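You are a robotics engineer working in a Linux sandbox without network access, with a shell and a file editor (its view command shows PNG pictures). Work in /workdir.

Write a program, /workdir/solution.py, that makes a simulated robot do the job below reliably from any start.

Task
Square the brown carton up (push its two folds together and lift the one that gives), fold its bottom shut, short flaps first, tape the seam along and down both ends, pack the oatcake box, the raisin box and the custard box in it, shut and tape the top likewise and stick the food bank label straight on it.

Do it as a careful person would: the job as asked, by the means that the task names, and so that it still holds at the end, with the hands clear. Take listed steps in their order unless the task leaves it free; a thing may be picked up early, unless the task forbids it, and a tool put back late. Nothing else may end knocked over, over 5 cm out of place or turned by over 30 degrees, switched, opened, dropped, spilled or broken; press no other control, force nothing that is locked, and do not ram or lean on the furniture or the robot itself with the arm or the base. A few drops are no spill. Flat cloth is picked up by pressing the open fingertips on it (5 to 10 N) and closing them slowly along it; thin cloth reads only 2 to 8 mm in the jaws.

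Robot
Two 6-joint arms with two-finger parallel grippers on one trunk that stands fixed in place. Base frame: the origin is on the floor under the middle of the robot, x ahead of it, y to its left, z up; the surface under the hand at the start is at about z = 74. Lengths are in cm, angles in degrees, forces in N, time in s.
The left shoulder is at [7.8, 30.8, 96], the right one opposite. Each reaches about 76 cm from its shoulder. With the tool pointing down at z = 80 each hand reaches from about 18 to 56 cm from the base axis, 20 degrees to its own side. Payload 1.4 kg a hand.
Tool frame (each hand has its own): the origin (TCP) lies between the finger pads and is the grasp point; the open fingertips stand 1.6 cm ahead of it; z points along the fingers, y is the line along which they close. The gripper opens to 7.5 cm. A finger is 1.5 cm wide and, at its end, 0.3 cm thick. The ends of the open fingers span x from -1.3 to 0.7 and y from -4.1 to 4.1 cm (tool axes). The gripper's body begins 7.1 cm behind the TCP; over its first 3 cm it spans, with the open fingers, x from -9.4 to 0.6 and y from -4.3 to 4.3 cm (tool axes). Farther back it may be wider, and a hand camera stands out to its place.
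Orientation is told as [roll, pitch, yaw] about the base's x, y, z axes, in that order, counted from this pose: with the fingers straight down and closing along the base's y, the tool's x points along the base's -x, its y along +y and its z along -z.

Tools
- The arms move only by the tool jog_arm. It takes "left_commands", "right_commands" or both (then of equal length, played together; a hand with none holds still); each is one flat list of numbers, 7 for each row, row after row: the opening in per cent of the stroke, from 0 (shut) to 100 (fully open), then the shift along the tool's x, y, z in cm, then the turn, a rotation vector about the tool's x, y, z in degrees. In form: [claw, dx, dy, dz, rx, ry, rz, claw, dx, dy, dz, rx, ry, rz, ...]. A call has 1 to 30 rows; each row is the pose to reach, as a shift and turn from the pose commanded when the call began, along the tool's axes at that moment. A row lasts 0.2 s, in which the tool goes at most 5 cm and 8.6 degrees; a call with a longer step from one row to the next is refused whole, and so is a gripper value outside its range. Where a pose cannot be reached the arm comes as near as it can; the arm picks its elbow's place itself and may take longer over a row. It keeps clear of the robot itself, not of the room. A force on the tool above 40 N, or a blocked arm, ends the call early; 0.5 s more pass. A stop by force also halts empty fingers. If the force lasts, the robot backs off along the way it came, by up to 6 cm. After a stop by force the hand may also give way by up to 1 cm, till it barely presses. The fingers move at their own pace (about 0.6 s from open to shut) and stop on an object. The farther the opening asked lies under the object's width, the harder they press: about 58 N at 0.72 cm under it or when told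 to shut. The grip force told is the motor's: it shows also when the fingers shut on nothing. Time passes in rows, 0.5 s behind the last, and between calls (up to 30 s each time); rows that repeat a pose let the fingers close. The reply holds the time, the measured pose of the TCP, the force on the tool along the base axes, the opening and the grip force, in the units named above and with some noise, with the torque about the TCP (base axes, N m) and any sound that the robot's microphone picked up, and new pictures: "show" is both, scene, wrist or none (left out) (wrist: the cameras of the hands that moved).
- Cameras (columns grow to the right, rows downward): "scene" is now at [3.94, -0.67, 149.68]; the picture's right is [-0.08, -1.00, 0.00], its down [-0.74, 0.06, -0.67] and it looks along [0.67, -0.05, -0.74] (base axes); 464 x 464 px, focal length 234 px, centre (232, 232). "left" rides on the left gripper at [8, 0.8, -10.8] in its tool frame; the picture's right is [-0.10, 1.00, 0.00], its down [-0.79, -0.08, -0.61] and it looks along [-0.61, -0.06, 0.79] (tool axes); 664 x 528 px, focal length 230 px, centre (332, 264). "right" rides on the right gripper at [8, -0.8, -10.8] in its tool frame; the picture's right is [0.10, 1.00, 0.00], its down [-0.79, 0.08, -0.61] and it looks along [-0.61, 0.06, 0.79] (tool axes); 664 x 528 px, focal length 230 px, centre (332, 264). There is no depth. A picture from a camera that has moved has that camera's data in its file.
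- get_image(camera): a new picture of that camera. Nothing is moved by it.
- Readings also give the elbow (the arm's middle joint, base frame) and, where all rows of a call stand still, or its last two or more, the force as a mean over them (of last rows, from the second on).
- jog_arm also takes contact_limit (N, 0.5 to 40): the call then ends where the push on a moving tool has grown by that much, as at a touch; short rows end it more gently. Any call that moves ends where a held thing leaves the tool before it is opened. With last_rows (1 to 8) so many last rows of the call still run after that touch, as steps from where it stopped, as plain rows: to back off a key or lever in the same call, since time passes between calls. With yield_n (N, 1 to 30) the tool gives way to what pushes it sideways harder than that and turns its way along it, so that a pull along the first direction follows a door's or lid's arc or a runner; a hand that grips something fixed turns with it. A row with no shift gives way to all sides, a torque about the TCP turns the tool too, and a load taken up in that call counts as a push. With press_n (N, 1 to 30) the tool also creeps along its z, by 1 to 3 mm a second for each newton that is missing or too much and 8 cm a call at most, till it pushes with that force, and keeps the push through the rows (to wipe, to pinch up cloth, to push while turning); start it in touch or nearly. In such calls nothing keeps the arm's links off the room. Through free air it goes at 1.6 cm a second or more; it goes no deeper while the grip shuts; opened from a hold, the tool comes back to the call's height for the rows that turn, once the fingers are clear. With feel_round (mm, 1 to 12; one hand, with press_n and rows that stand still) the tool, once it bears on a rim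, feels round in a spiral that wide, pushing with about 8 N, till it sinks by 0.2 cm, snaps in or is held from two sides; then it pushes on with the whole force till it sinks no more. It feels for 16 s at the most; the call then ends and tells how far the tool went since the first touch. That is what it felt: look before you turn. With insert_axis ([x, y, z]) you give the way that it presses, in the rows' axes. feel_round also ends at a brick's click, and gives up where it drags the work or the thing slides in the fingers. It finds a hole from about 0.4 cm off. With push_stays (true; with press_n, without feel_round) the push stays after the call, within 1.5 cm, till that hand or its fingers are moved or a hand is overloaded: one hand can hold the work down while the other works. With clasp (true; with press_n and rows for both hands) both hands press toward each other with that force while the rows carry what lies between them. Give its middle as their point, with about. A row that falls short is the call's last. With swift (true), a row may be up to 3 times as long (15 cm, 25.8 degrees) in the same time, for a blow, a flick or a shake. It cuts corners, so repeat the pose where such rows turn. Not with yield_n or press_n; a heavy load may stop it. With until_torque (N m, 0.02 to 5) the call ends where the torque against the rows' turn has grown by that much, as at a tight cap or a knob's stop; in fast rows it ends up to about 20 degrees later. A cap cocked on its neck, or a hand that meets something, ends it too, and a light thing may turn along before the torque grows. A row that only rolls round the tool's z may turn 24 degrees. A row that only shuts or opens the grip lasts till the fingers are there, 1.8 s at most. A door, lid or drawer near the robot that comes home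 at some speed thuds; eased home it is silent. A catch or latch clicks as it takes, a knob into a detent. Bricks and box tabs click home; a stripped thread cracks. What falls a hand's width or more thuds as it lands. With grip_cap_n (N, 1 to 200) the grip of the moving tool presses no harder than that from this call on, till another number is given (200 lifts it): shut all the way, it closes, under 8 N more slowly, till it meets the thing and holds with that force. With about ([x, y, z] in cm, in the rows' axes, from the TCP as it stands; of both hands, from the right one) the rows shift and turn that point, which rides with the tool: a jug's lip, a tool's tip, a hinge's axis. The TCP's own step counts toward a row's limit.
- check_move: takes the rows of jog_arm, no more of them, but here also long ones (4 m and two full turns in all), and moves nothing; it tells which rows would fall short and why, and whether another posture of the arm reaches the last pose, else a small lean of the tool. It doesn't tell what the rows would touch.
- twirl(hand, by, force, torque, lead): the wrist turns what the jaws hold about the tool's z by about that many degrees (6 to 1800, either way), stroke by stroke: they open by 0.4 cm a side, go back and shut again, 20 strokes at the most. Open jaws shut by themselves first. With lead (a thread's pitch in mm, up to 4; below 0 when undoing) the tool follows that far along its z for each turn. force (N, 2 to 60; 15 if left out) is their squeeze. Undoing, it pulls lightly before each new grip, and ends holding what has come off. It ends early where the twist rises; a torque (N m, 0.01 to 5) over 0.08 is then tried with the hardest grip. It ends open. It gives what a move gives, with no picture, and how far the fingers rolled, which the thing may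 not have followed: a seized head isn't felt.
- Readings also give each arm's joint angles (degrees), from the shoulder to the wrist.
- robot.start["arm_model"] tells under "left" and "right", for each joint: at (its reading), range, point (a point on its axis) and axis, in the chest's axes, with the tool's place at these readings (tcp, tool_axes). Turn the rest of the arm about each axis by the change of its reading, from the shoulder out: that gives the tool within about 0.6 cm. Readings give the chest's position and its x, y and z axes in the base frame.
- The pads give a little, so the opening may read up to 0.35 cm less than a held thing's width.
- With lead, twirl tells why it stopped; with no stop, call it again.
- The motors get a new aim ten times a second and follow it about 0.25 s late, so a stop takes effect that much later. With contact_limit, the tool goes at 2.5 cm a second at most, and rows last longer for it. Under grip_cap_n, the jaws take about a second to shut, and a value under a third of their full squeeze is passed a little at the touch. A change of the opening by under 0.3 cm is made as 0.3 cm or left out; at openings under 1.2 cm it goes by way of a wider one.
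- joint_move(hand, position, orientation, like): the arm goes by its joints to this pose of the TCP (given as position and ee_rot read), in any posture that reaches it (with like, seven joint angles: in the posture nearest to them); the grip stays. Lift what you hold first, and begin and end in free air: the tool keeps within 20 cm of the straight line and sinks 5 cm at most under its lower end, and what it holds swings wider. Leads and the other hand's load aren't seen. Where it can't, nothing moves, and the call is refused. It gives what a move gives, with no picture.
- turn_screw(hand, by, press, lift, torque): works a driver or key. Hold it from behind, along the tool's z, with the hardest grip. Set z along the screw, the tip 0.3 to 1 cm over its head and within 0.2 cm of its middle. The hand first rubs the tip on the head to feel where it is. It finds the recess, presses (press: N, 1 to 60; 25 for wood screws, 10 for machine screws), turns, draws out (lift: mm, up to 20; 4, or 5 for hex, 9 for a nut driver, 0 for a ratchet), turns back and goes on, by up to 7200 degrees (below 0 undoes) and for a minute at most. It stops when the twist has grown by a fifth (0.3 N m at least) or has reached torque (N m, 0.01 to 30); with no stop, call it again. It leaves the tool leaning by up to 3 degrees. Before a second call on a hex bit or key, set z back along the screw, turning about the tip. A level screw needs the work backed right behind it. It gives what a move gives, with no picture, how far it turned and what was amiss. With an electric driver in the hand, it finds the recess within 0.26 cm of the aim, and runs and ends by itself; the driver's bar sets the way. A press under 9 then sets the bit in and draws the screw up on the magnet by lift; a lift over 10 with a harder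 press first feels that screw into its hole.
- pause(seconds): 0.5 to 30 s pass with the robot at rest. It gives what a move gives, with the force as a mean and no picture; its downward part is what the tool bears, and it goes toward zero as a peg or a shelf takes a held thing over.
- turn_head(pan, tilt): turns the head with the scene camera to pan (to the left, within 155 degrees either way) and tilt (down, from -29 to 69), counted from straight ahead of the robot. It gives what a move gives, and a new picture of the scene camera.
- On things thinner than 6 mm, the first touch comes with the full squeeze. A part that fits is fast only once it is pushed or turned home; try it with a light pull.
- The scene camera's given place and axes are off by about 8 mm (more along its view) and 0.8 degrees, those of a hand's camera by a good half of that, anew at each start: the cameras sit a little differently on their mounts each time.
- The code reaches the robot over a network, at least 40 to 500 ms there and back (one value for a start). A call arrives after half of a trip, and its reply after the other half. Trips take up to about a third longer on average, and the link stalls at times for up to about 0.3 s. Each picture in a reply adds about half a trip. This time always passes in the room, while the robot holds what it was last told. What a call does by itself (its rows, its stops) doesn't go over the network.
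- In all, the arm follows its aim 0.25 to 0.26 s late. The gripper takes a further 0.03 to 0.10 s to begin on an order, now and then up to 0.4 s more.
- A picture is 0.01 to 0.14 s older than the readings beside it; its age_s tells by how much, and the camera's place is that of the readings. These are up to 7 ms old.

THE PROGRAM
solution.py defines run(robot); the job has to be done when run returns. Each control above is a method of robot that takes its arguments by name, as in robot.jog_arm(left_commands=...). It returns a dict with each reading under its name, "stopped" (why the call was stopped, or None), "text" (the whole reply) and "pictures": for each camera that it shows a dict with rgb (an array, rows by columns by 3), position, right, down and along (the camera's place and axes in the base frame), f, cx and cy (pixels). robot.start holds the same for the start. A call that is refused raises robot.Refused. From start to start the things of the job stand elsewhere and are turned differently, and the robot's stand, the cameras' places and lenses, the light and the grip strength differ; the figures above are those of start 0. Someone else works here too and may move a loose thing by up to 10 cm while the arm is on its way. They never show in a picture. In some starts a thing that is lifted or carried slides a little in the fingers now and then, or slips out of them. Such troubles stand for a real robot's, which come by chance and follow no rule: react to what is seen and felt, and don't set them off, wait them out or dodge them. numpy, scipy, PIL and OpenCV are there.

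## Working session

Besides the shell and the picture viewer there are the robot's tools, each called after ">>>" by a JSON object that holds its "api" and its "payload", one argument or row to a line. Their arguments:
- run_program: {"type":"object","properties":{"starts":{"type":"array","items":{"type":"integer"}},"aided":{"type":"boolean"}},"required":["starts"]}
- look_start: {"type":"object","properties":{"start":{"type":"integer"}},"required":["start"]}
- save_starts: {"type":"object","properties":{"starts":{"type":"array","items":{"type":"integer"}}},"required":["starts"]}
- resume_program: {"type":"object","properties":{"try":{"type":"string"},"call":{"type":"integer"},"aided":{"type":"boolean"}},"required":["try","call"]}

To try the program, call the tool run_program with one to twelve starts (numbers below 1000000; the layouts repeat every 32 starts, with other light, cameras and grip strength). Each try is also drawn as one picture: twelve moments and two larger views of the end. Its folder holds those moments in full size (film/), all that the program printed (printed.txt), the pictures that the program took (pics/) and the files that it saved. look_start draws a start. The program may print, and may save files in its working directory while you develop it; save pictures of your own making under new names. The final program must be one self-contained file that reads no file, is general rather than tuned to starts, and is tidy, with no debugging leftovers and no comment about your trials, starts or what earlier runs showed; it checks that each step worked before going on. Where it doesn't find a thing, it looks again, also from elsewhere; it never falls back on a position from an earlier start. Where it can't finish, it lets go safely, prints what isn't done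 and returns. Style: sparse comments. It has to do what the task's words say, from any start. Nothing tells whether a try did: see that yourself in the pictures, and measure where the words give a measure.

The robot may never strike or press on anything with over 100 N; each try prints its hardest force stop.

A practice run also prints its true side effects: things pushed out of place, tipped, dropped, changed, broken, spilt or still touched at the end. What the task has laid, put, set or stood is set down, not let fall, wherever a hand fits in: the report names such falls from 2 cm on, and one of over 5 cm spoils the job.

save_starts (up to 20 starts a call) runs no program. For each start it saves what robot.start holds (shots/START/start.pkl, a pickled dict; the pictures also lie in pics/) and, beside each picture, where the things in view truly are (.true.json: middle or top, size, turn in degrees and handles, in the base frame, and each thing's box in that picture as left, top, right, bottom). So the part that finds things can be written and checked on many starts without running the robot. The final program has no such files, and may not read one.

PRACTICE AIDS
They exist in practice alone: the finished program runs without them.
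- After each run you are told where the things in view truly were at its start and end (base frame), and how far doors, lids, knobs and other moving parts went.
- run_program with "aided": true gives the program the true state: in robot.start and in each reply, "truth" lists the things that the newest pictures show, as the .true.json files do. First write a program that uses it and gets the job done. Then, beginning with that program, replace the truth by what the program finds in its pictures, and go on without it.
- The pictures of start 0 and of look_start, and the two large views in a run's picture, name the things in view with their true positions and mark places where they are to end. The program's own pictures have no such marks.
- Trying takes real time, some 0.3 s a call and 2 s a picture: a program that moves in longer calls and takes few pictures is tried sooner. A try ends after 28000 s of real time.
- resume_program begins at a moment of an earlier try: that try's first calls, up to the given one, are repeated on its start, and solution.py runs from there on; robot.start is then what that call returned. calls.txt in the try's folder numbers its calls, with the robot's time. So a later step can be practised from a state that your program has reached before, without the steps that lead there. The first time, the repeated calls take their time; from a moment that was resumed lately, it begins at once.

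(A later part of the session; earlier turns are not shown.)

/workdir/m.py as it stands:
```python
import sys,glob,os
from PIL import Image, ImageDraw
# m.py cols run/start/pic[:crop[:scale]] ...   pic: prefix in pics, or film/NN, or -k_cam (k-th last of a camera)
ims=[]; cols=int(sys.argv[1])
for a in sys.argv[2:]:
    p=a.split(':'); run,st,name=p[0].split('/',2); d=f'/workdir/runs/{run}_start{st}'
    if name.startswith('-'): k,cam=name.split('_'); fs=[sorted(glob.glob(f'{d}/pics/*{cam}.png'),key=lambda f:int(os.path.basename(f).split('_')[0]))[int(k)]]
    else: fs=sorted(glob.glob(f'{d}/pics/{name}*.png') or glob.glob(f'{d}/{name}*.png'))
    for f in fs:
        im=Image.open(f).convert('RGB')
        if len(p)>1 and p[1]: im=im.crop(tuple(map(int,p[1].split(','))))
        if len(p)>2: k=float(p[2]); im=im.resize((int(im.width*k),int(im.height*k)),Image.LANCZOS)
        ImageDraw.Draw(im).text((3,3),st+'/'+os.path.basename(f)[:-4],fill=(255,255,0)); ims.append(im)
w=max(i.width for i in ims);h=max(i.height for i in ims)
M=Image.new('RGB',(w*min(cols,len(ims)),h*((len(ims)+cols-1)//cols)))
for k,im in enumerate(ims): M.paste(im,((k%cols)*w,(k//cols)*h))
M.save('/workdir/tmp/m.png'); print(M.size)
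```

View /workdir/tmp/m.png

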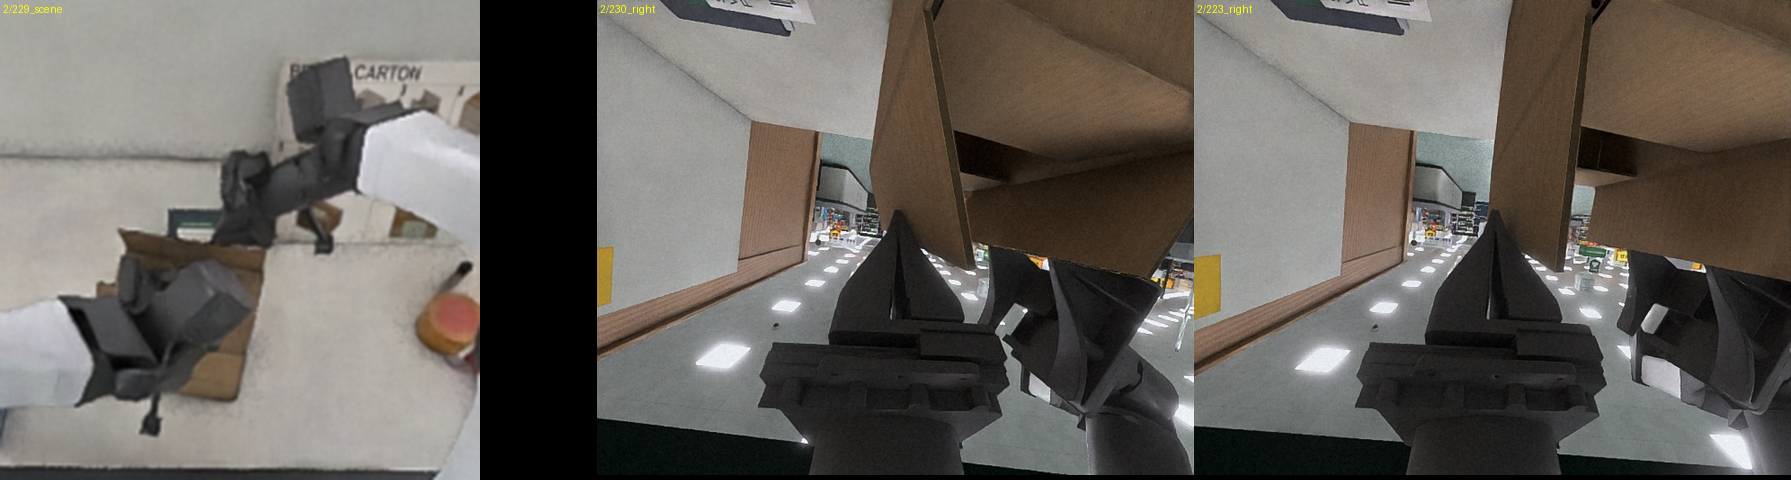

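```bash
cd /workdir && python3 m.py 4 102/2/-1_right:200,100,664,450:0.9 103/2/-2_right:200,100,664,450:0.9 102/2/-1_scene:170,80,330,240:2 103/2/-3_scene:170,80,330,240:2; grep -hE "carton|unmoved" runs/10[23]_start2/full.txt | cut -c1-120; grep -A22 "== short1" runs/101_start2/full.txt | tail -1 >/dev/null; awk '/== short1/{f=1} f' runs/101_start2/full.txt | grep -v survey | sed -n '24,200p' | sed -E 's/\[crease t[0-9]+\] ([0-9]+) [-0-9.]+ ([0-9.]+) .*\] /\1:\2 /; s/ (ftf|btf|lw)=[-0-9]+//g' | cut -c1-50| awk -F: '$1!=p{print} {p=$1}' | tr '\n' '|'
```

```text
(1668, 320)
[carton t317] [40.3 1.9] -2.60 h25.2 a-3 fit0.99 lbf=98 lw=87
[unmoved t324] carton [0.5 -0.2] -0.40 0.97 Le[-0.1 0.  0.1] Re[0.1 0.4 0.9] bbf=-2 lbf=96 lw=87 rbf=97
[carton t317] [40.3 1.9] -2.30 h25.2 a-2 fit0.99 lbf=98 lw=87
[unmoved t324] carton [0. -0.2] 0.00 0.98 Le[-0.  0.1 0.1] Re[0.1 0.5 2.2] lbf=91 lw=88 rbf=94
50:10.00 bbf=12 fbf=59 rbf=93|58:10.00 bbf=12 fbf=69 rbf=93|66:10.00 bbf=13 fbf=79 rbf=93|74:10.00 bbf=13 rbf=93|82:10.00 bbf=13 rbf=93|90:10.00 bbf=14 rbf=93|fold_long: a flap does not follow the finger|  ! t374 stopped in row 2 (right hand): the force |[carton t379] [41.9 -1.8] -14.60 h25.2 a-15 fit0.9|[unmoved t385] carton [0.1 0. ] 0.00 0.98 Le[0.3 -|[clasp t390] -0.21 Le[-0.1 0.1 0.1] Re[-0.1 -0.1 -|[swung t393] Le[0.3 0.1 -0. ] Re[-0.4 -0. -0.2] fb|[carton t400] [39. -1.] -1.10 h25.2 a-1 fit0.98|[unmoved t406] carton [0. 0.] -0.40 0.97 Le[-0.1 -|12:5.50 bbf=2 fbf=52 rbf=93|18:2.10 fbf=53 rbf=93|24:2.00 fbf=56 rbf=93|30:2.00 bbf=2 fbf=63 rbf=93|36:2.00 bbf=3 fbf=67 rbf=93|43:2.00 bbf=2 fbf=53 rbf=93|50:2.00 bbf=2 fbf=54 rbf=93|58:2.00 bbf=3 fbf=59 rbf=93|66:2.00 bbf=4 fbf=62 rbf=93|74:2.50 bbf=5 fbf=66 rbf=93|82:6.80 bbf=8 fbf=76 rbf=93|90:9.30 bbf=5 fbf=86 lbf=98 rbf=93|[short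 t438] Le[0.1 0. -0.2] Re[-0.4 -0.1 -0.4] fb|[carton t443] [32.7 0.2] -15.80 h25.2 a-16 fit0.98|fold_long: a long flap still stands|[carton t443] [32.8 0.1] -16.10 h25.2 a-16 fit0.98|[unmoved t448] carton [0. 0.1] 0.40 0.98 Le[-0.2 -|[clasp t454] -0.20 Le[0.1 0.2 -0.1] Re[-0.5 0.1 -0|[swung t458] Le[0. 0. 0.2] Re[-0.6 -0.1 -0.3] fbf=|[carton t465] [35.2 -0.9] -1.50 h25.2 a-2 fit0.98 |[unmoved t470] carton [0. 0.] 0.00 0.98 Le[-0.1 -0|[carton t483] [40.9 -2.8] -1.40 h25.2 a-1 fit0.98 |[unmoved t490] carton [0. -0.2] 1.50 0.97 Le[-0.3 |12:5.50 bbf=2 fbf=53 rbf=93|fold_long: a flap does not follow the finger|TROUBLE long1 a flap does not follow the finger 50|END long1 500.6|
```

View /workdir/tmp/m.png

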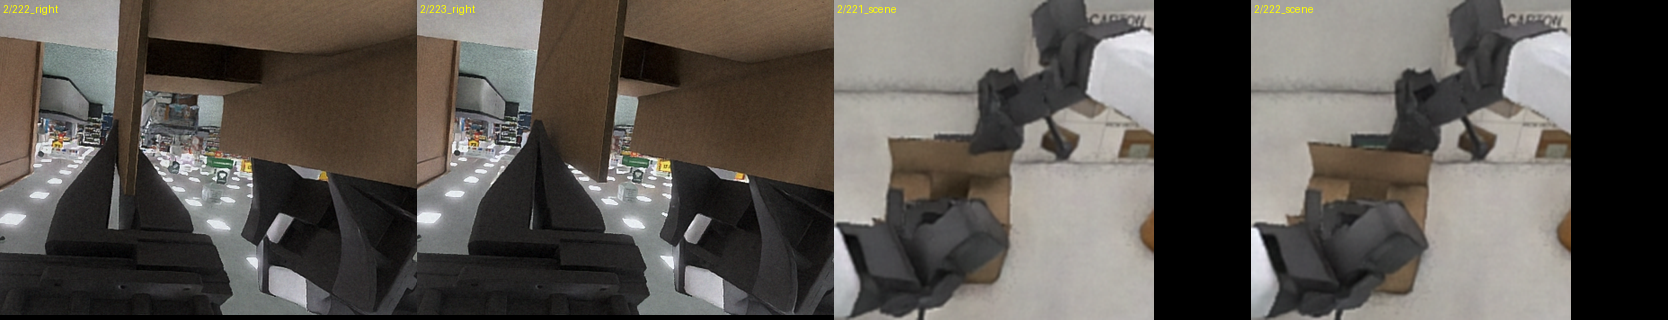

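```bash
cd /workdir && wc -l src/*.py && sed -n 1,420p src/job.py
```

```text
  226 src/bot.py
   54 src/dev.py
  368 src/eyes.py
   67 src/fake.py
  819 src/job.py
  173 src/kin.py
   12 src/main.py
  183 src/poses.py
    9 src/x1.py
    1 src/x2.py
 1912 total


# ---------------------------------------------------------------- looking and recovering

class Worker(Body):
    def __init__(self, robot):
        super().__init__(robot)
        self.table = Block((65, -10, TABLE - 10), 0, (90, 150, 10))
        self.things, self.packed, self.put_down = {}, [], None
        self.form, self.hinge = FLAT_FORM, UPTURNED
        self.label = self.gun_home = self.feeder_home = self.holder = None
        pictures = robot.start['pictures']
        self.white = {hand: table_shade(View(pictures[hand]))[1] for hand in HANDS}
        self.mount = {hand: find_hand_mount(pictures[hand], self.white[hand], self.arm[hand]) for hand in HANDS}

    def blocks(self, *without):
        return [self.table] + [b for name, b in self.things.items() if name not in without]

    def slack(self, hand, aims, *without):
        """The least room, in cm, that these aims leave to the joints' limits and to things not meant to be touched."""
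        least = np.inf
        for aim in aims:
            q, margin = aim.joints(hand)
            if margin < 0:
                return margin - 10
            s = balls(hand, q, (aim.grip or 0) * 0.075)
            asked = balls(hand, q + give(hand, q, aim.p, aim.f)) if aim.f.any() else s
            least = min(least, margin / 3, off_plate(s), off_plate(asked), *(b.gap(s) for b in self.blocks(*without)[1:]))
        return least

    def go(self, left=None, right=None, **options):
        if not self.move(left, right, **options):
            raise Trouble('an arm was stopped')

    def one(self, hand, aims, **options):
        self.go(**{hand: aims}, **options)

    def both(self, aims, **options):
        self.go(*map(aims, HANDS), **options)

    def leave(self, hand):
        way, self.arm[hand].way_out = self.arm[hand].way_out, []
        self.one(hand, way, step=1.5)

    def wait(self, seconds):
        self.take(self.robot.pause(seconds=seconds))

    def look(self):
        view = View(self.robot.get_image(camera='scene')['pictures']['scene'], self.mount['scene'])
        arms = np.vstack([self.shape(h, ik(h, arm.p, arm.R)[0]) for h, arm in self.arm.items()])
        self.sight = Sight(view, table_shade(view)[0], arms)
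        return self.sight

    def peer(self, hand):
        """A look through a hand's camera, with the dark fingers left out."""
        sight = Sight(View(self.robot.get_image(camera=hand)['pictures'][hand], self.mount[hand]), self.white[hand])
        arm = self.arm[hand]
        wedge = sight.area([arm.point(A(0.7, s * (arm.width / 2 + y), z)) for s in (1, -1) for y, z in ((1, 2.4), (6, -6), (6, -13))])
        sight.seen = 1 - cv2.dilate(cv2.medianBlur(fingers(sight.shade), 15), KERNEL) * wedge
        return sight

    def seek(self, name, finder):
        """Finds a thing in the newest picture, or else from other places."""
        found = finder(self.sight)
        for pan, tilt in ((25, 62), (-25, 62)):
            if found is None:
                self.take(self.robot.turn_head(pan=pan, tilt=tilt))
                found = finder(self.look())
                self.take(self.robot.turn_head(**HEAD))
        for hand in HANDS:
            if found is None:
                self.travel(**{hand: LOOKOUT[hand]})
                found = finder(self.peer(hand))
                self.rest()
        if found is None:
            raise Trouble(f'the {name} is not to be seen as it should be')
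        return found

    def survey(self):
        self.rest()
        self.look()
        for name in BOXES:
            if name not in self.packed:
                self.things[name] = self.seek(name, lambda sight: sight.box(name, self.top))
        self.things['gun'] = self.seek('tape gun', lambda sight: sight.gun(self.top))
        self.find_label(self.label is None)
        note(self, 'survey')

    def find_label(self, needed):
        def finder(sight):
            return sight.label(Block((self.edge + 36, self.side - 50, TABLE), 0, (36, 100, 5)))

        self.label = self.seek('label', finder) if needed else finder(self.sight) or self.label
        self.things['feeder'] = Block(self.label.at(1.4), self.label.yaw, (14.2, 12, 7.6))

    def likeliest(self, sight, forms):
        fits = [(sight.card(self.top, self.things.get('gun'), form), form) for form in forms]
        return max((f for f in fits if f[0] and f[0].fit > 0.88), key=lambda f: f[0].fit, default=None)

    def find_carton(self, *forms):
        """Surveys the table and finds the carton in the form it last had, or in the likeliest of those given."""
        self.survey()
        self.things['carton'], self.form = self.seek('carton', lambda sight: self.likeliest(sight, forms or [self.form]))
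        note(self, 'carton')
        return self.things['carton']

    def expect(self, place, form=None):
        self.form = form or self.form
        self.things['carton'] = Block(place.foot, place.yaw, self.form.size)

    def unmoved(self, name, old, new, within):
        note(self, 'unmoved', name, new and (new.foot - old.foot)[:2], new and round(wrap(new.yaw - old.yaw, 180), 1), getattr(new, 'fit', ''))
        if new is None or norm(new.foot - old.foot) > within or abs(wrap(new.yaw - old.yaw, 180)) > 5 * within:
            raise Trouble(f'the {name} has moved')
        return new

    def confirm_carton(self):
        carton = self.things['carton']
        self.unmoved('carton', carton, self.look().card(self.top, self.things.get('gun'), self.form, carton), 1.6)

    def back_off(self):
        """Sets down what a hand still holds and takes both hands clear."""
        for hand, arm in self.arm.items():
            if arm.width < 1 and arm.load:
                arm.held = arm.load = self.put_down = None
            way, arm.way_out = arm.way_out, []
            if not way and norm(arm.p - REST[hand].p) > 4:
                grip = arm.grip if arm.held is not None or arm.grip < 5 and arm.width < 0.15 else min(100, arm.width / 0.075 + 30)
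                here = Aim(arm.p, arm.R, TCP, grip=grip)
                backward = -arm.R[:, 2] * (arm.held is None)
                options = [here.but(by) for by in (backward * 5 + Z * 3, backward * 2 + Z * 5, Z * 5, Z * 2)]
                way = [here, next((aim for aim in options if self.slack(hand, [aim], *self.things) > 0), here)]
            if way:
                self.move(**{hand: way}, step=1.2)
        for _ in range(3):
            try:
                return self.put_down and self.put_down()
            except Trouble as trouble:
                print(f'setting down: {trouble}')

    def attempt(self, step, *args, tries=4):
        for left in reversed(range(tries)):
            try:
                return step(*args)
            except Trouble as trouble:
                print(f'{step.__name__}: {trouble}')
                self.back_off()
                if not left:
                    raise


# ---------------------------------------------------------------- the job

class Job(Worker):
    def begin(self):
        self.rest()
        self.mount['scene'] = find_mount(self.take(self.robot.turn_head(**HEAD))['pictures']['scene'])
        self.edge, self.side = self.look().table()
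        self.top = Block((self.edge + 26, self.side - 63, TABLE), 0, (52, 126, 5))
        self.find_carton()

    def make_room(self):
        """Eases the label feeder back a little where it leaves the carton too little room."""
        for _ in range(3):
            self.find_carton()
            label, self.feeder_home = self.label, self.feeder_home or self.label
            by = min(56 - self.things['feeder'].corners()[:, 0].min(), 4 - norm(label.foot - self.feeder_home.foot))
            if by < 0.7:
                return
            way = (-3, 4), (-2.5, -4.5), (1, -4.5), (3.2, -4.5)
            ways = [(hand, [label_aim(label, hand, *at, 0, tilt) for at in way]) for hand in HANDS for tilt in (60, 54)]
            hand, way = max(ways, key=lambda way: min(self.slack(*way, 'feeder'), 2))
            arm, along = self.arm[hand], label.W @ X
            self.travel(**{hand: way[0]})
            self.one(hand, way[1:3], step=2)
            self.steady(hand)
            arm.way_out = way[2::-1]
            self.one(hand, way[3], step=0.6)
            start, push = arm.point(), 4
            while push < 26 and (moved := (arm.point() - start) @ along) < by - 0.4:
                push += 2 * (moved < 0.6) + 0.8
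                self.one(hand, way[3].but(along * moved, p=start, f=along * push), step=0.5)
                note(self, 'feeder', 'food bank label', moved, push)
            self.leave(hand)

    @property
    def spot(self):
        """Where the carton is worked on."""
        limit = self.things['feeder'].corners()[:, 0].min() - 15
        return Block((max(min(39, limit), self.edge + 9), -1, TABLE), 0, self.form.size)

    # ------------------------------------------------------------ boxes

    def grasps(self, name, options):
        box, rated = self.things[name], []
        for grasp in options:
            aims = [box_aim(box, grasp, up, 100) for up in (0, 5)]
            if min(aim.joints('left')[1] for aim in aims) > 3:
                room = min(self.slack('left', aims[:1], name), 0.5)
                rated.append((abs(grasp[0]) * 3 + abs(grasp[1]) / 2 + abs(grasp[2]) * 2 - room * 25, room, grasp))
        return [grasp for _, room, grasp in sorted(rated) if room > -0.8]

    def lift_box(self, name, grasp):
        box = self.things[name]
        self.travel(box_aim(box, grasp, 5, 100))
        self.go(box_aim(box, grasp, 3.2))
        box = blend(box, self.unmoved(name, box, self.peer('left').box(name, Block(box.foot, 0, (24, 24, 4))), 2.4), 0.9)
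        self.go(box_aim(box, grasp, 2.8))
        self.steady('left')
        self.go(box_aim(box, grasp), step=1)
        if self.left.p[2] > self.left.aim.point(TCP)[2] + 1:
            raise Trouble(f'a finger came down on the {name}')
        self.go(box_aim(box, grasp, grip=0), hold=5, grip_cap_n=12)
        note(self, 'box', name, self.left.width)
        if abs(self.left.width - box.size[1]) > 0.7:
            raise Trouble(f'missed the {name}')
        del self.things[name]
        aim = self.left.aim
        along = aim.R.T @ box.W
        self.left.held = np.array([[*(aim.at + along @ A(x, 0, 2)), 3] for x in np.linspace(-1, 1, 3) * (box.size[0] / 2 - 2)])
        self.left.load, self.put_down = (1.2, aim.at), lambda: self.set_box(name, box, grasp)
        self.go(box_aim(box, grasp, 5.5), step=2)

    def release(self, by):
        self.left.held = self.left.load = self.put_down = None
        self.go(self.left.aim.but(grip=min(100, (self.left.width + by) / 0.075)), hold=3)

    def set_box(self, name, place, grasp):
        self.travel(box_aim(place, grasp, 5.5))
        self.go([box_aim(place, grasp, 1.5), box_aim(place, grasp, -0.2)], step=1.2)
        self.release(1.7)
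        self.things[name] = place
        self.go(box_aim(place, grasp, 5))

    def parking(self, name, grasp, handy):
        """A free place at the left for a box held so; if handy, one where an upright hand can take it again."""
        box, level = self.things[name], (grasp[0], grasp[1], 0, grasp[3])
        others = self.blocks(name)[1:] + [Block((50, -16.5, TABLE), 0, (70, 80, 5))]
        places = [Block((x, y, TABLE), yaw, box.size) for x in np.arange(max(self.edge + 4.5, 27), 64, 1.5)
                  for y in np.arange(self.side - 4.5, 28, -1) for yaw in (0, 90, 180, -90)]
        for place in sorted(places, key=lambda b: b.foot[0] - b.foot[1] + abs(wrap(b.yaw - box.yaw)) / 40):
            rim = place.rim()
            if rim[:, 0].min() < self.edge + 1.5 or rim[:, 1].max() > self.side - 1.5 or min(b.gap(rim) for b in others) < 2.7:
                continue
            slack = [self.slack('left', [box_aim(place, g, up, 97) for up in (0, 5.5)], name)
                     for g in (level, (0, 0, 0, 0), (0, 0, 0, 180))]
            if slack[0] > 0.5 and (not handy or max(slack[1:]) > 0.5):
                return place, level
        return None

    def park(self, name):
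        options = [(shift, pitch, side, turn) for turn in (0, 180) for shift in (0, 2, -2)
                   for pitch in range(-50, 51, 10) for side in (0, 8, -8, 16, -16, 24, -24)]
        for handy, grasp in product((True, False), self.grasps(name, options)[:6]):
            found = self.parking(name, grasp, handy)
            if found:
                self.lift_box(name, grasp)
                self.set_box(name, *found)
                return True
        return False

    def clear_table(self):
        zone = Block((38, -14.5, TABLE), 0, (46, 80, 5))
        for _ in range(6):
            self.find_carton()
            names = [name for name in BOXES if name in self.things and zone.gap(self.things[name].rim()) < 0]
            if not names:
                return
            if not any(self.park(name) for name in sorted(names, key=lambda name: -self.things[name].foot[1])):
                break
        raise Trouble('no way to move the boxes aside')

    # ------------------------------------------------------------ squaring up

    def opening_slack(self, flat):
        swept = Block(flat.at(0, 6), flat.yaw, (25.2, 49.4, 15))
        room = min(spacing(b, swept) for name, b in self.things.items() if name != 'carton')
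        room = min(room, flat.at(-14, 6)[0] - self.edge, flat.corners()[:, 0].min() - self.edge + 2)
        if room < 0:
            return room - 3
        tube = Block(flat.at(0, 7.6), flat.yaw, TUBE)
        feel, hold = pin_aims(flat)
        right = [raise_aim(flat, 0.2, a, out) for a, out in ((0, 2.5), (45, 0), (90, 0), (140, 0))]
        right += [upend_aim(tube, 0, *more, grip=100) for more in ((45, -2.5), (27, 2.5, 0))]
        room = min(room, self.slack('right', right, 'carton'), (-hold.f[2] - 14.5) * 0.3)
        return min(room, self.slack('left', [feel.but(Z * 5, f=Z * 0), feel, hold], 'carton'))

    def flat_place(self, flat):
        places = [Block((x, y, TABLE), yaw, FLAT) for x in np.arange(35, 54, 1.0) for y in range(-26, -3, 2) for yaw in range(-20, 21, 5)]
        places.sort(key=lambda b: norm(b.foot - flat.foot) + abs(b.yaw - flat.yaw) / 6 + abs(b.yaw) / 4 + abs(b.foot[1] + 13) / 3)
        best = -np.inf, None
        for place in places:
            best = max(best, (self.opening_slack(place), place), key=lambda b: b[0])
            if best[0] > 1.2:
                break
        return best

    def drag(self, flat, place):
        self.travel(*(drag_aim(flat, h, 6) for h in HANDS))
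        self.confirm_carton()
        self.both(lambda h: drag_aim(flat, h, 0.2), step=1.5)
        z = {h: self.arm[h].point()[2] - TABLE for h in HANDS}
        way = [blend(flat, place, t) for t in np.linspace(0, 1, 5)]
        pull = {h: unit(drag_aim(place, h, 0).p - drag_aim(flat, h, 0).p + 1e-3) * 3 - Z * 6 for h in HANDS}
        self.both(lambda h: [drag_aim(flat, h, z[h], -Z * 6)] + [drag_aim(b, h, z[h], pull[h]) for b in way], step=1.2)
        self.both(lambda h: [drag_aim(place, h, z[h], -Z * 3), drag_aim(place, h, z[h]), drag_aim(place, h, 6)])
        self.expect(place)

    def lay_out(self):
        """Slides the flat carton to where both hands can open it."""
        for _ in range(3):
            flat = self.things['carton']
            slack, place = self.flat_place(flat)
            note(self, 'lay', place.foot, place.yaw, slack, self.opening_slack(flat))
            if self.opening_slack(flat) > min(slack - 0.5, 0.7) and abs(flat.yaw) < 22:
                return
            self.drag(flat, place)
            self.find_carton()

    def pin(self, flat):
        """Gets the left fingertip onto the lower layer; returns the table's height as the right one reads it."""
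        def aim(x, z, press=0):
            return feel.but(flat.W @ A(x + 1.6, 0, z), f=-Z * press)

        (feel, hold), over = pin_aims(flat), raise_aim(flat, 0, 0, 2.5)
        self.travel(aim(-1.6, 5), over.but(Z * 8))
        self.confirm_carton()
        self.go(aim(-1.6, -0.8), over.but(-Z * 0.6), step=1.2)
        z, floor = (self.arm[h].point()[2] - TABLE for h in HANDS)
        self.go(aim(-1.6, z, 11))
        bare, x = self.left.point()[2], 1.0
        self.left.way_out = [aim(x, z + 0.7), aim(-1.5, z + 2), aim(-1.5, 7)]
        for up in (0.6, 0.85, 0.4):
            self.go([aim(x - 2.5, z + up + 0.4), aim(x - 1.8, z + up)], step=0.6)
            self.steady('left', within=0.12)
            self.go(aim(x, z + up), step=0.5)
            self.go(aim(x, z + 0.35, 11))
            note(self, 'pin', round(self.left.point()[2] - bare, 2))
            if 0.12 < self.left.point()[2] - bare < 0.55:
                self.go(hold.but(p=self.left.aim.p), turn=3)
                note(self, 'pinned', hold.f)
                return floor
            self.go(aim(x, z + 1.2))
            x += 0.5
        raise Trouble('found no hold on the lower layer')

    def see_fold(self):
        """The carton's outline when flat, and how far its wall stands up, with the hands on it."""
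        carton, self.form = self.likeliest(self.look(), (FLAT_FORM, TUBE_FORM)) or (None, self.form)
        if carton is None:
            raise Trouble('lost sight of the carton')
        self.things['carton'] = carton
        note(self, 'carton')
        return unfolded(carton, self.form)

    def square_up(self):
        flat, angle = unfolded(self.find_carton(FLAT_FORM, TUBE_FORM), self.form)
        if angle > 85:
            return
        if self.form is FLAT_FORM:
            self.lay_out()
            flat = self.things['carton']
        floor = self.pin(flat)
        flat, angle = self.see_fold()
        self.go(right=[raise_aim(flat, floor + 0.25, max(angle - 20, 0), out) for out in (2, -2.4)], step=0.6)
        touch = (self.right.aim.p - self.right.point()) @ flat.W @ Y - 2 if angle < 5 else 0
        note(self, 'under', touch)
        self.go(right=[raise_aim(flat, floor, max(a, angle - 20), touch * (1 - a / 90), 6) for a in (0, 3, 10, 20, 30, 45, 60)], step=1.2)
        note(self, 'raised')
        if self.see_fold()[1] < 40:
            raise Trouble('the fold did not come up')
        bend = 135
        for _ in range(3):
            self.go(right=[raise_aim(flat, floor, a, 0, 4) for a in np.linspace(75, bend, 6)], step=1.2)
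            note(self, 'bent', bend)
            self.wait(8)
            self.go(right=[raise_aim(flat, floor, a, 1) for a in (bend - 10, 112, 100)] + [raise_aim(flat, floor, 88, 5)], step=1.5)
            angle = self.see_fold()[1]
            if not 55 < angle < 88:
                break
            bend = min(bend + (91 - angle) * 1.5, 152)
        self.go(right=self.right.aim.but((0, -3, 3)))
        self.leave('left')
        if unfolded(self.find_carton(FLAT_FORM, TUBE_FORM), self.form)[1] < 84:
            raise Trouble('the carton is not square')

    def tip_up(self, lying, spot):
        """Takes the lying carton by its upper near flap, draws it upright and carries it to the spot."""
        near = Block(lying.at(spot.foot[0] - lying.at(lying.size[0] / 2 + WIDE)[0]), lying.yaw, lying.size)
        goal = Block(spot.at(-lying.size[0] / 2 - WIDE), spot.yaw, lying.size)
        self.travel(right=upend_aim(lying, 0, 50, -3, grip=100).but((0, -3, 2)))
        self.confirm_carton()
        self.go(right=[upend_aim(lying, 0, 45, -2.5, 0, 100), upend_aim(lying, 0, up=0, grip=100)], step=2)
        self.go(right=[upend_aim(lying, 0, up=0, grip=45), upend_aim(lying, 10, grip=32), upend_aim(lying, 20, grip=20)], step=1.5)
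        self.go(right=upend_aim(lying, 20), hold=4, grip_cap_n=20)
        note(self, 'pinched', self.right.width)
        if not 0.1 < self.right.width < 1:
            raise Trouble('missed the flap')
        self.go(right=[upend_aim(blend(lying, near, min((a - 20) / 40, 1)), a, up=a / 55) for a in range(27, 91, 9)], step=2, turn=3)
        note(self, 'stood')
        self.go(right=[upend_aim(near, 90, up=2.6), upend_aim(goal, 90, up=2.6)], step=1.2, turn=3)
        note(self, 'carried')
        self.go(right=[upend_aim(goal, 90, up=0.3), upend_aim(goal, 90, up=0.3, grip=50)], step=1, hold=2)
        self.go(right=[upend_aim(goal, 90, 70, -2.5, grip=70), upend_aim(goal, 90, 55, -3.5, grip=70).but((-2, -5, 0))], step=1.5)

    def stand_up(self, hinge, form):
        upright = standing(hinge, 0, 0)
        lying = self.find_carton(form, upright)
        if self.form is form:
            self.tip_up(lying, self.spot)
            self.expect(self.spot, upright)
            self.find_carton(form, upright)
        if self.form is form:
            raise Trouble('the carton did not stand up')
        self.hinge = hinge

    # ------------------------------------------------------------ moving the carton

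    def clasp(self, aim):
        """Brings both fingertips onto opposite walls; returns how far out of their aims they bear."""
```

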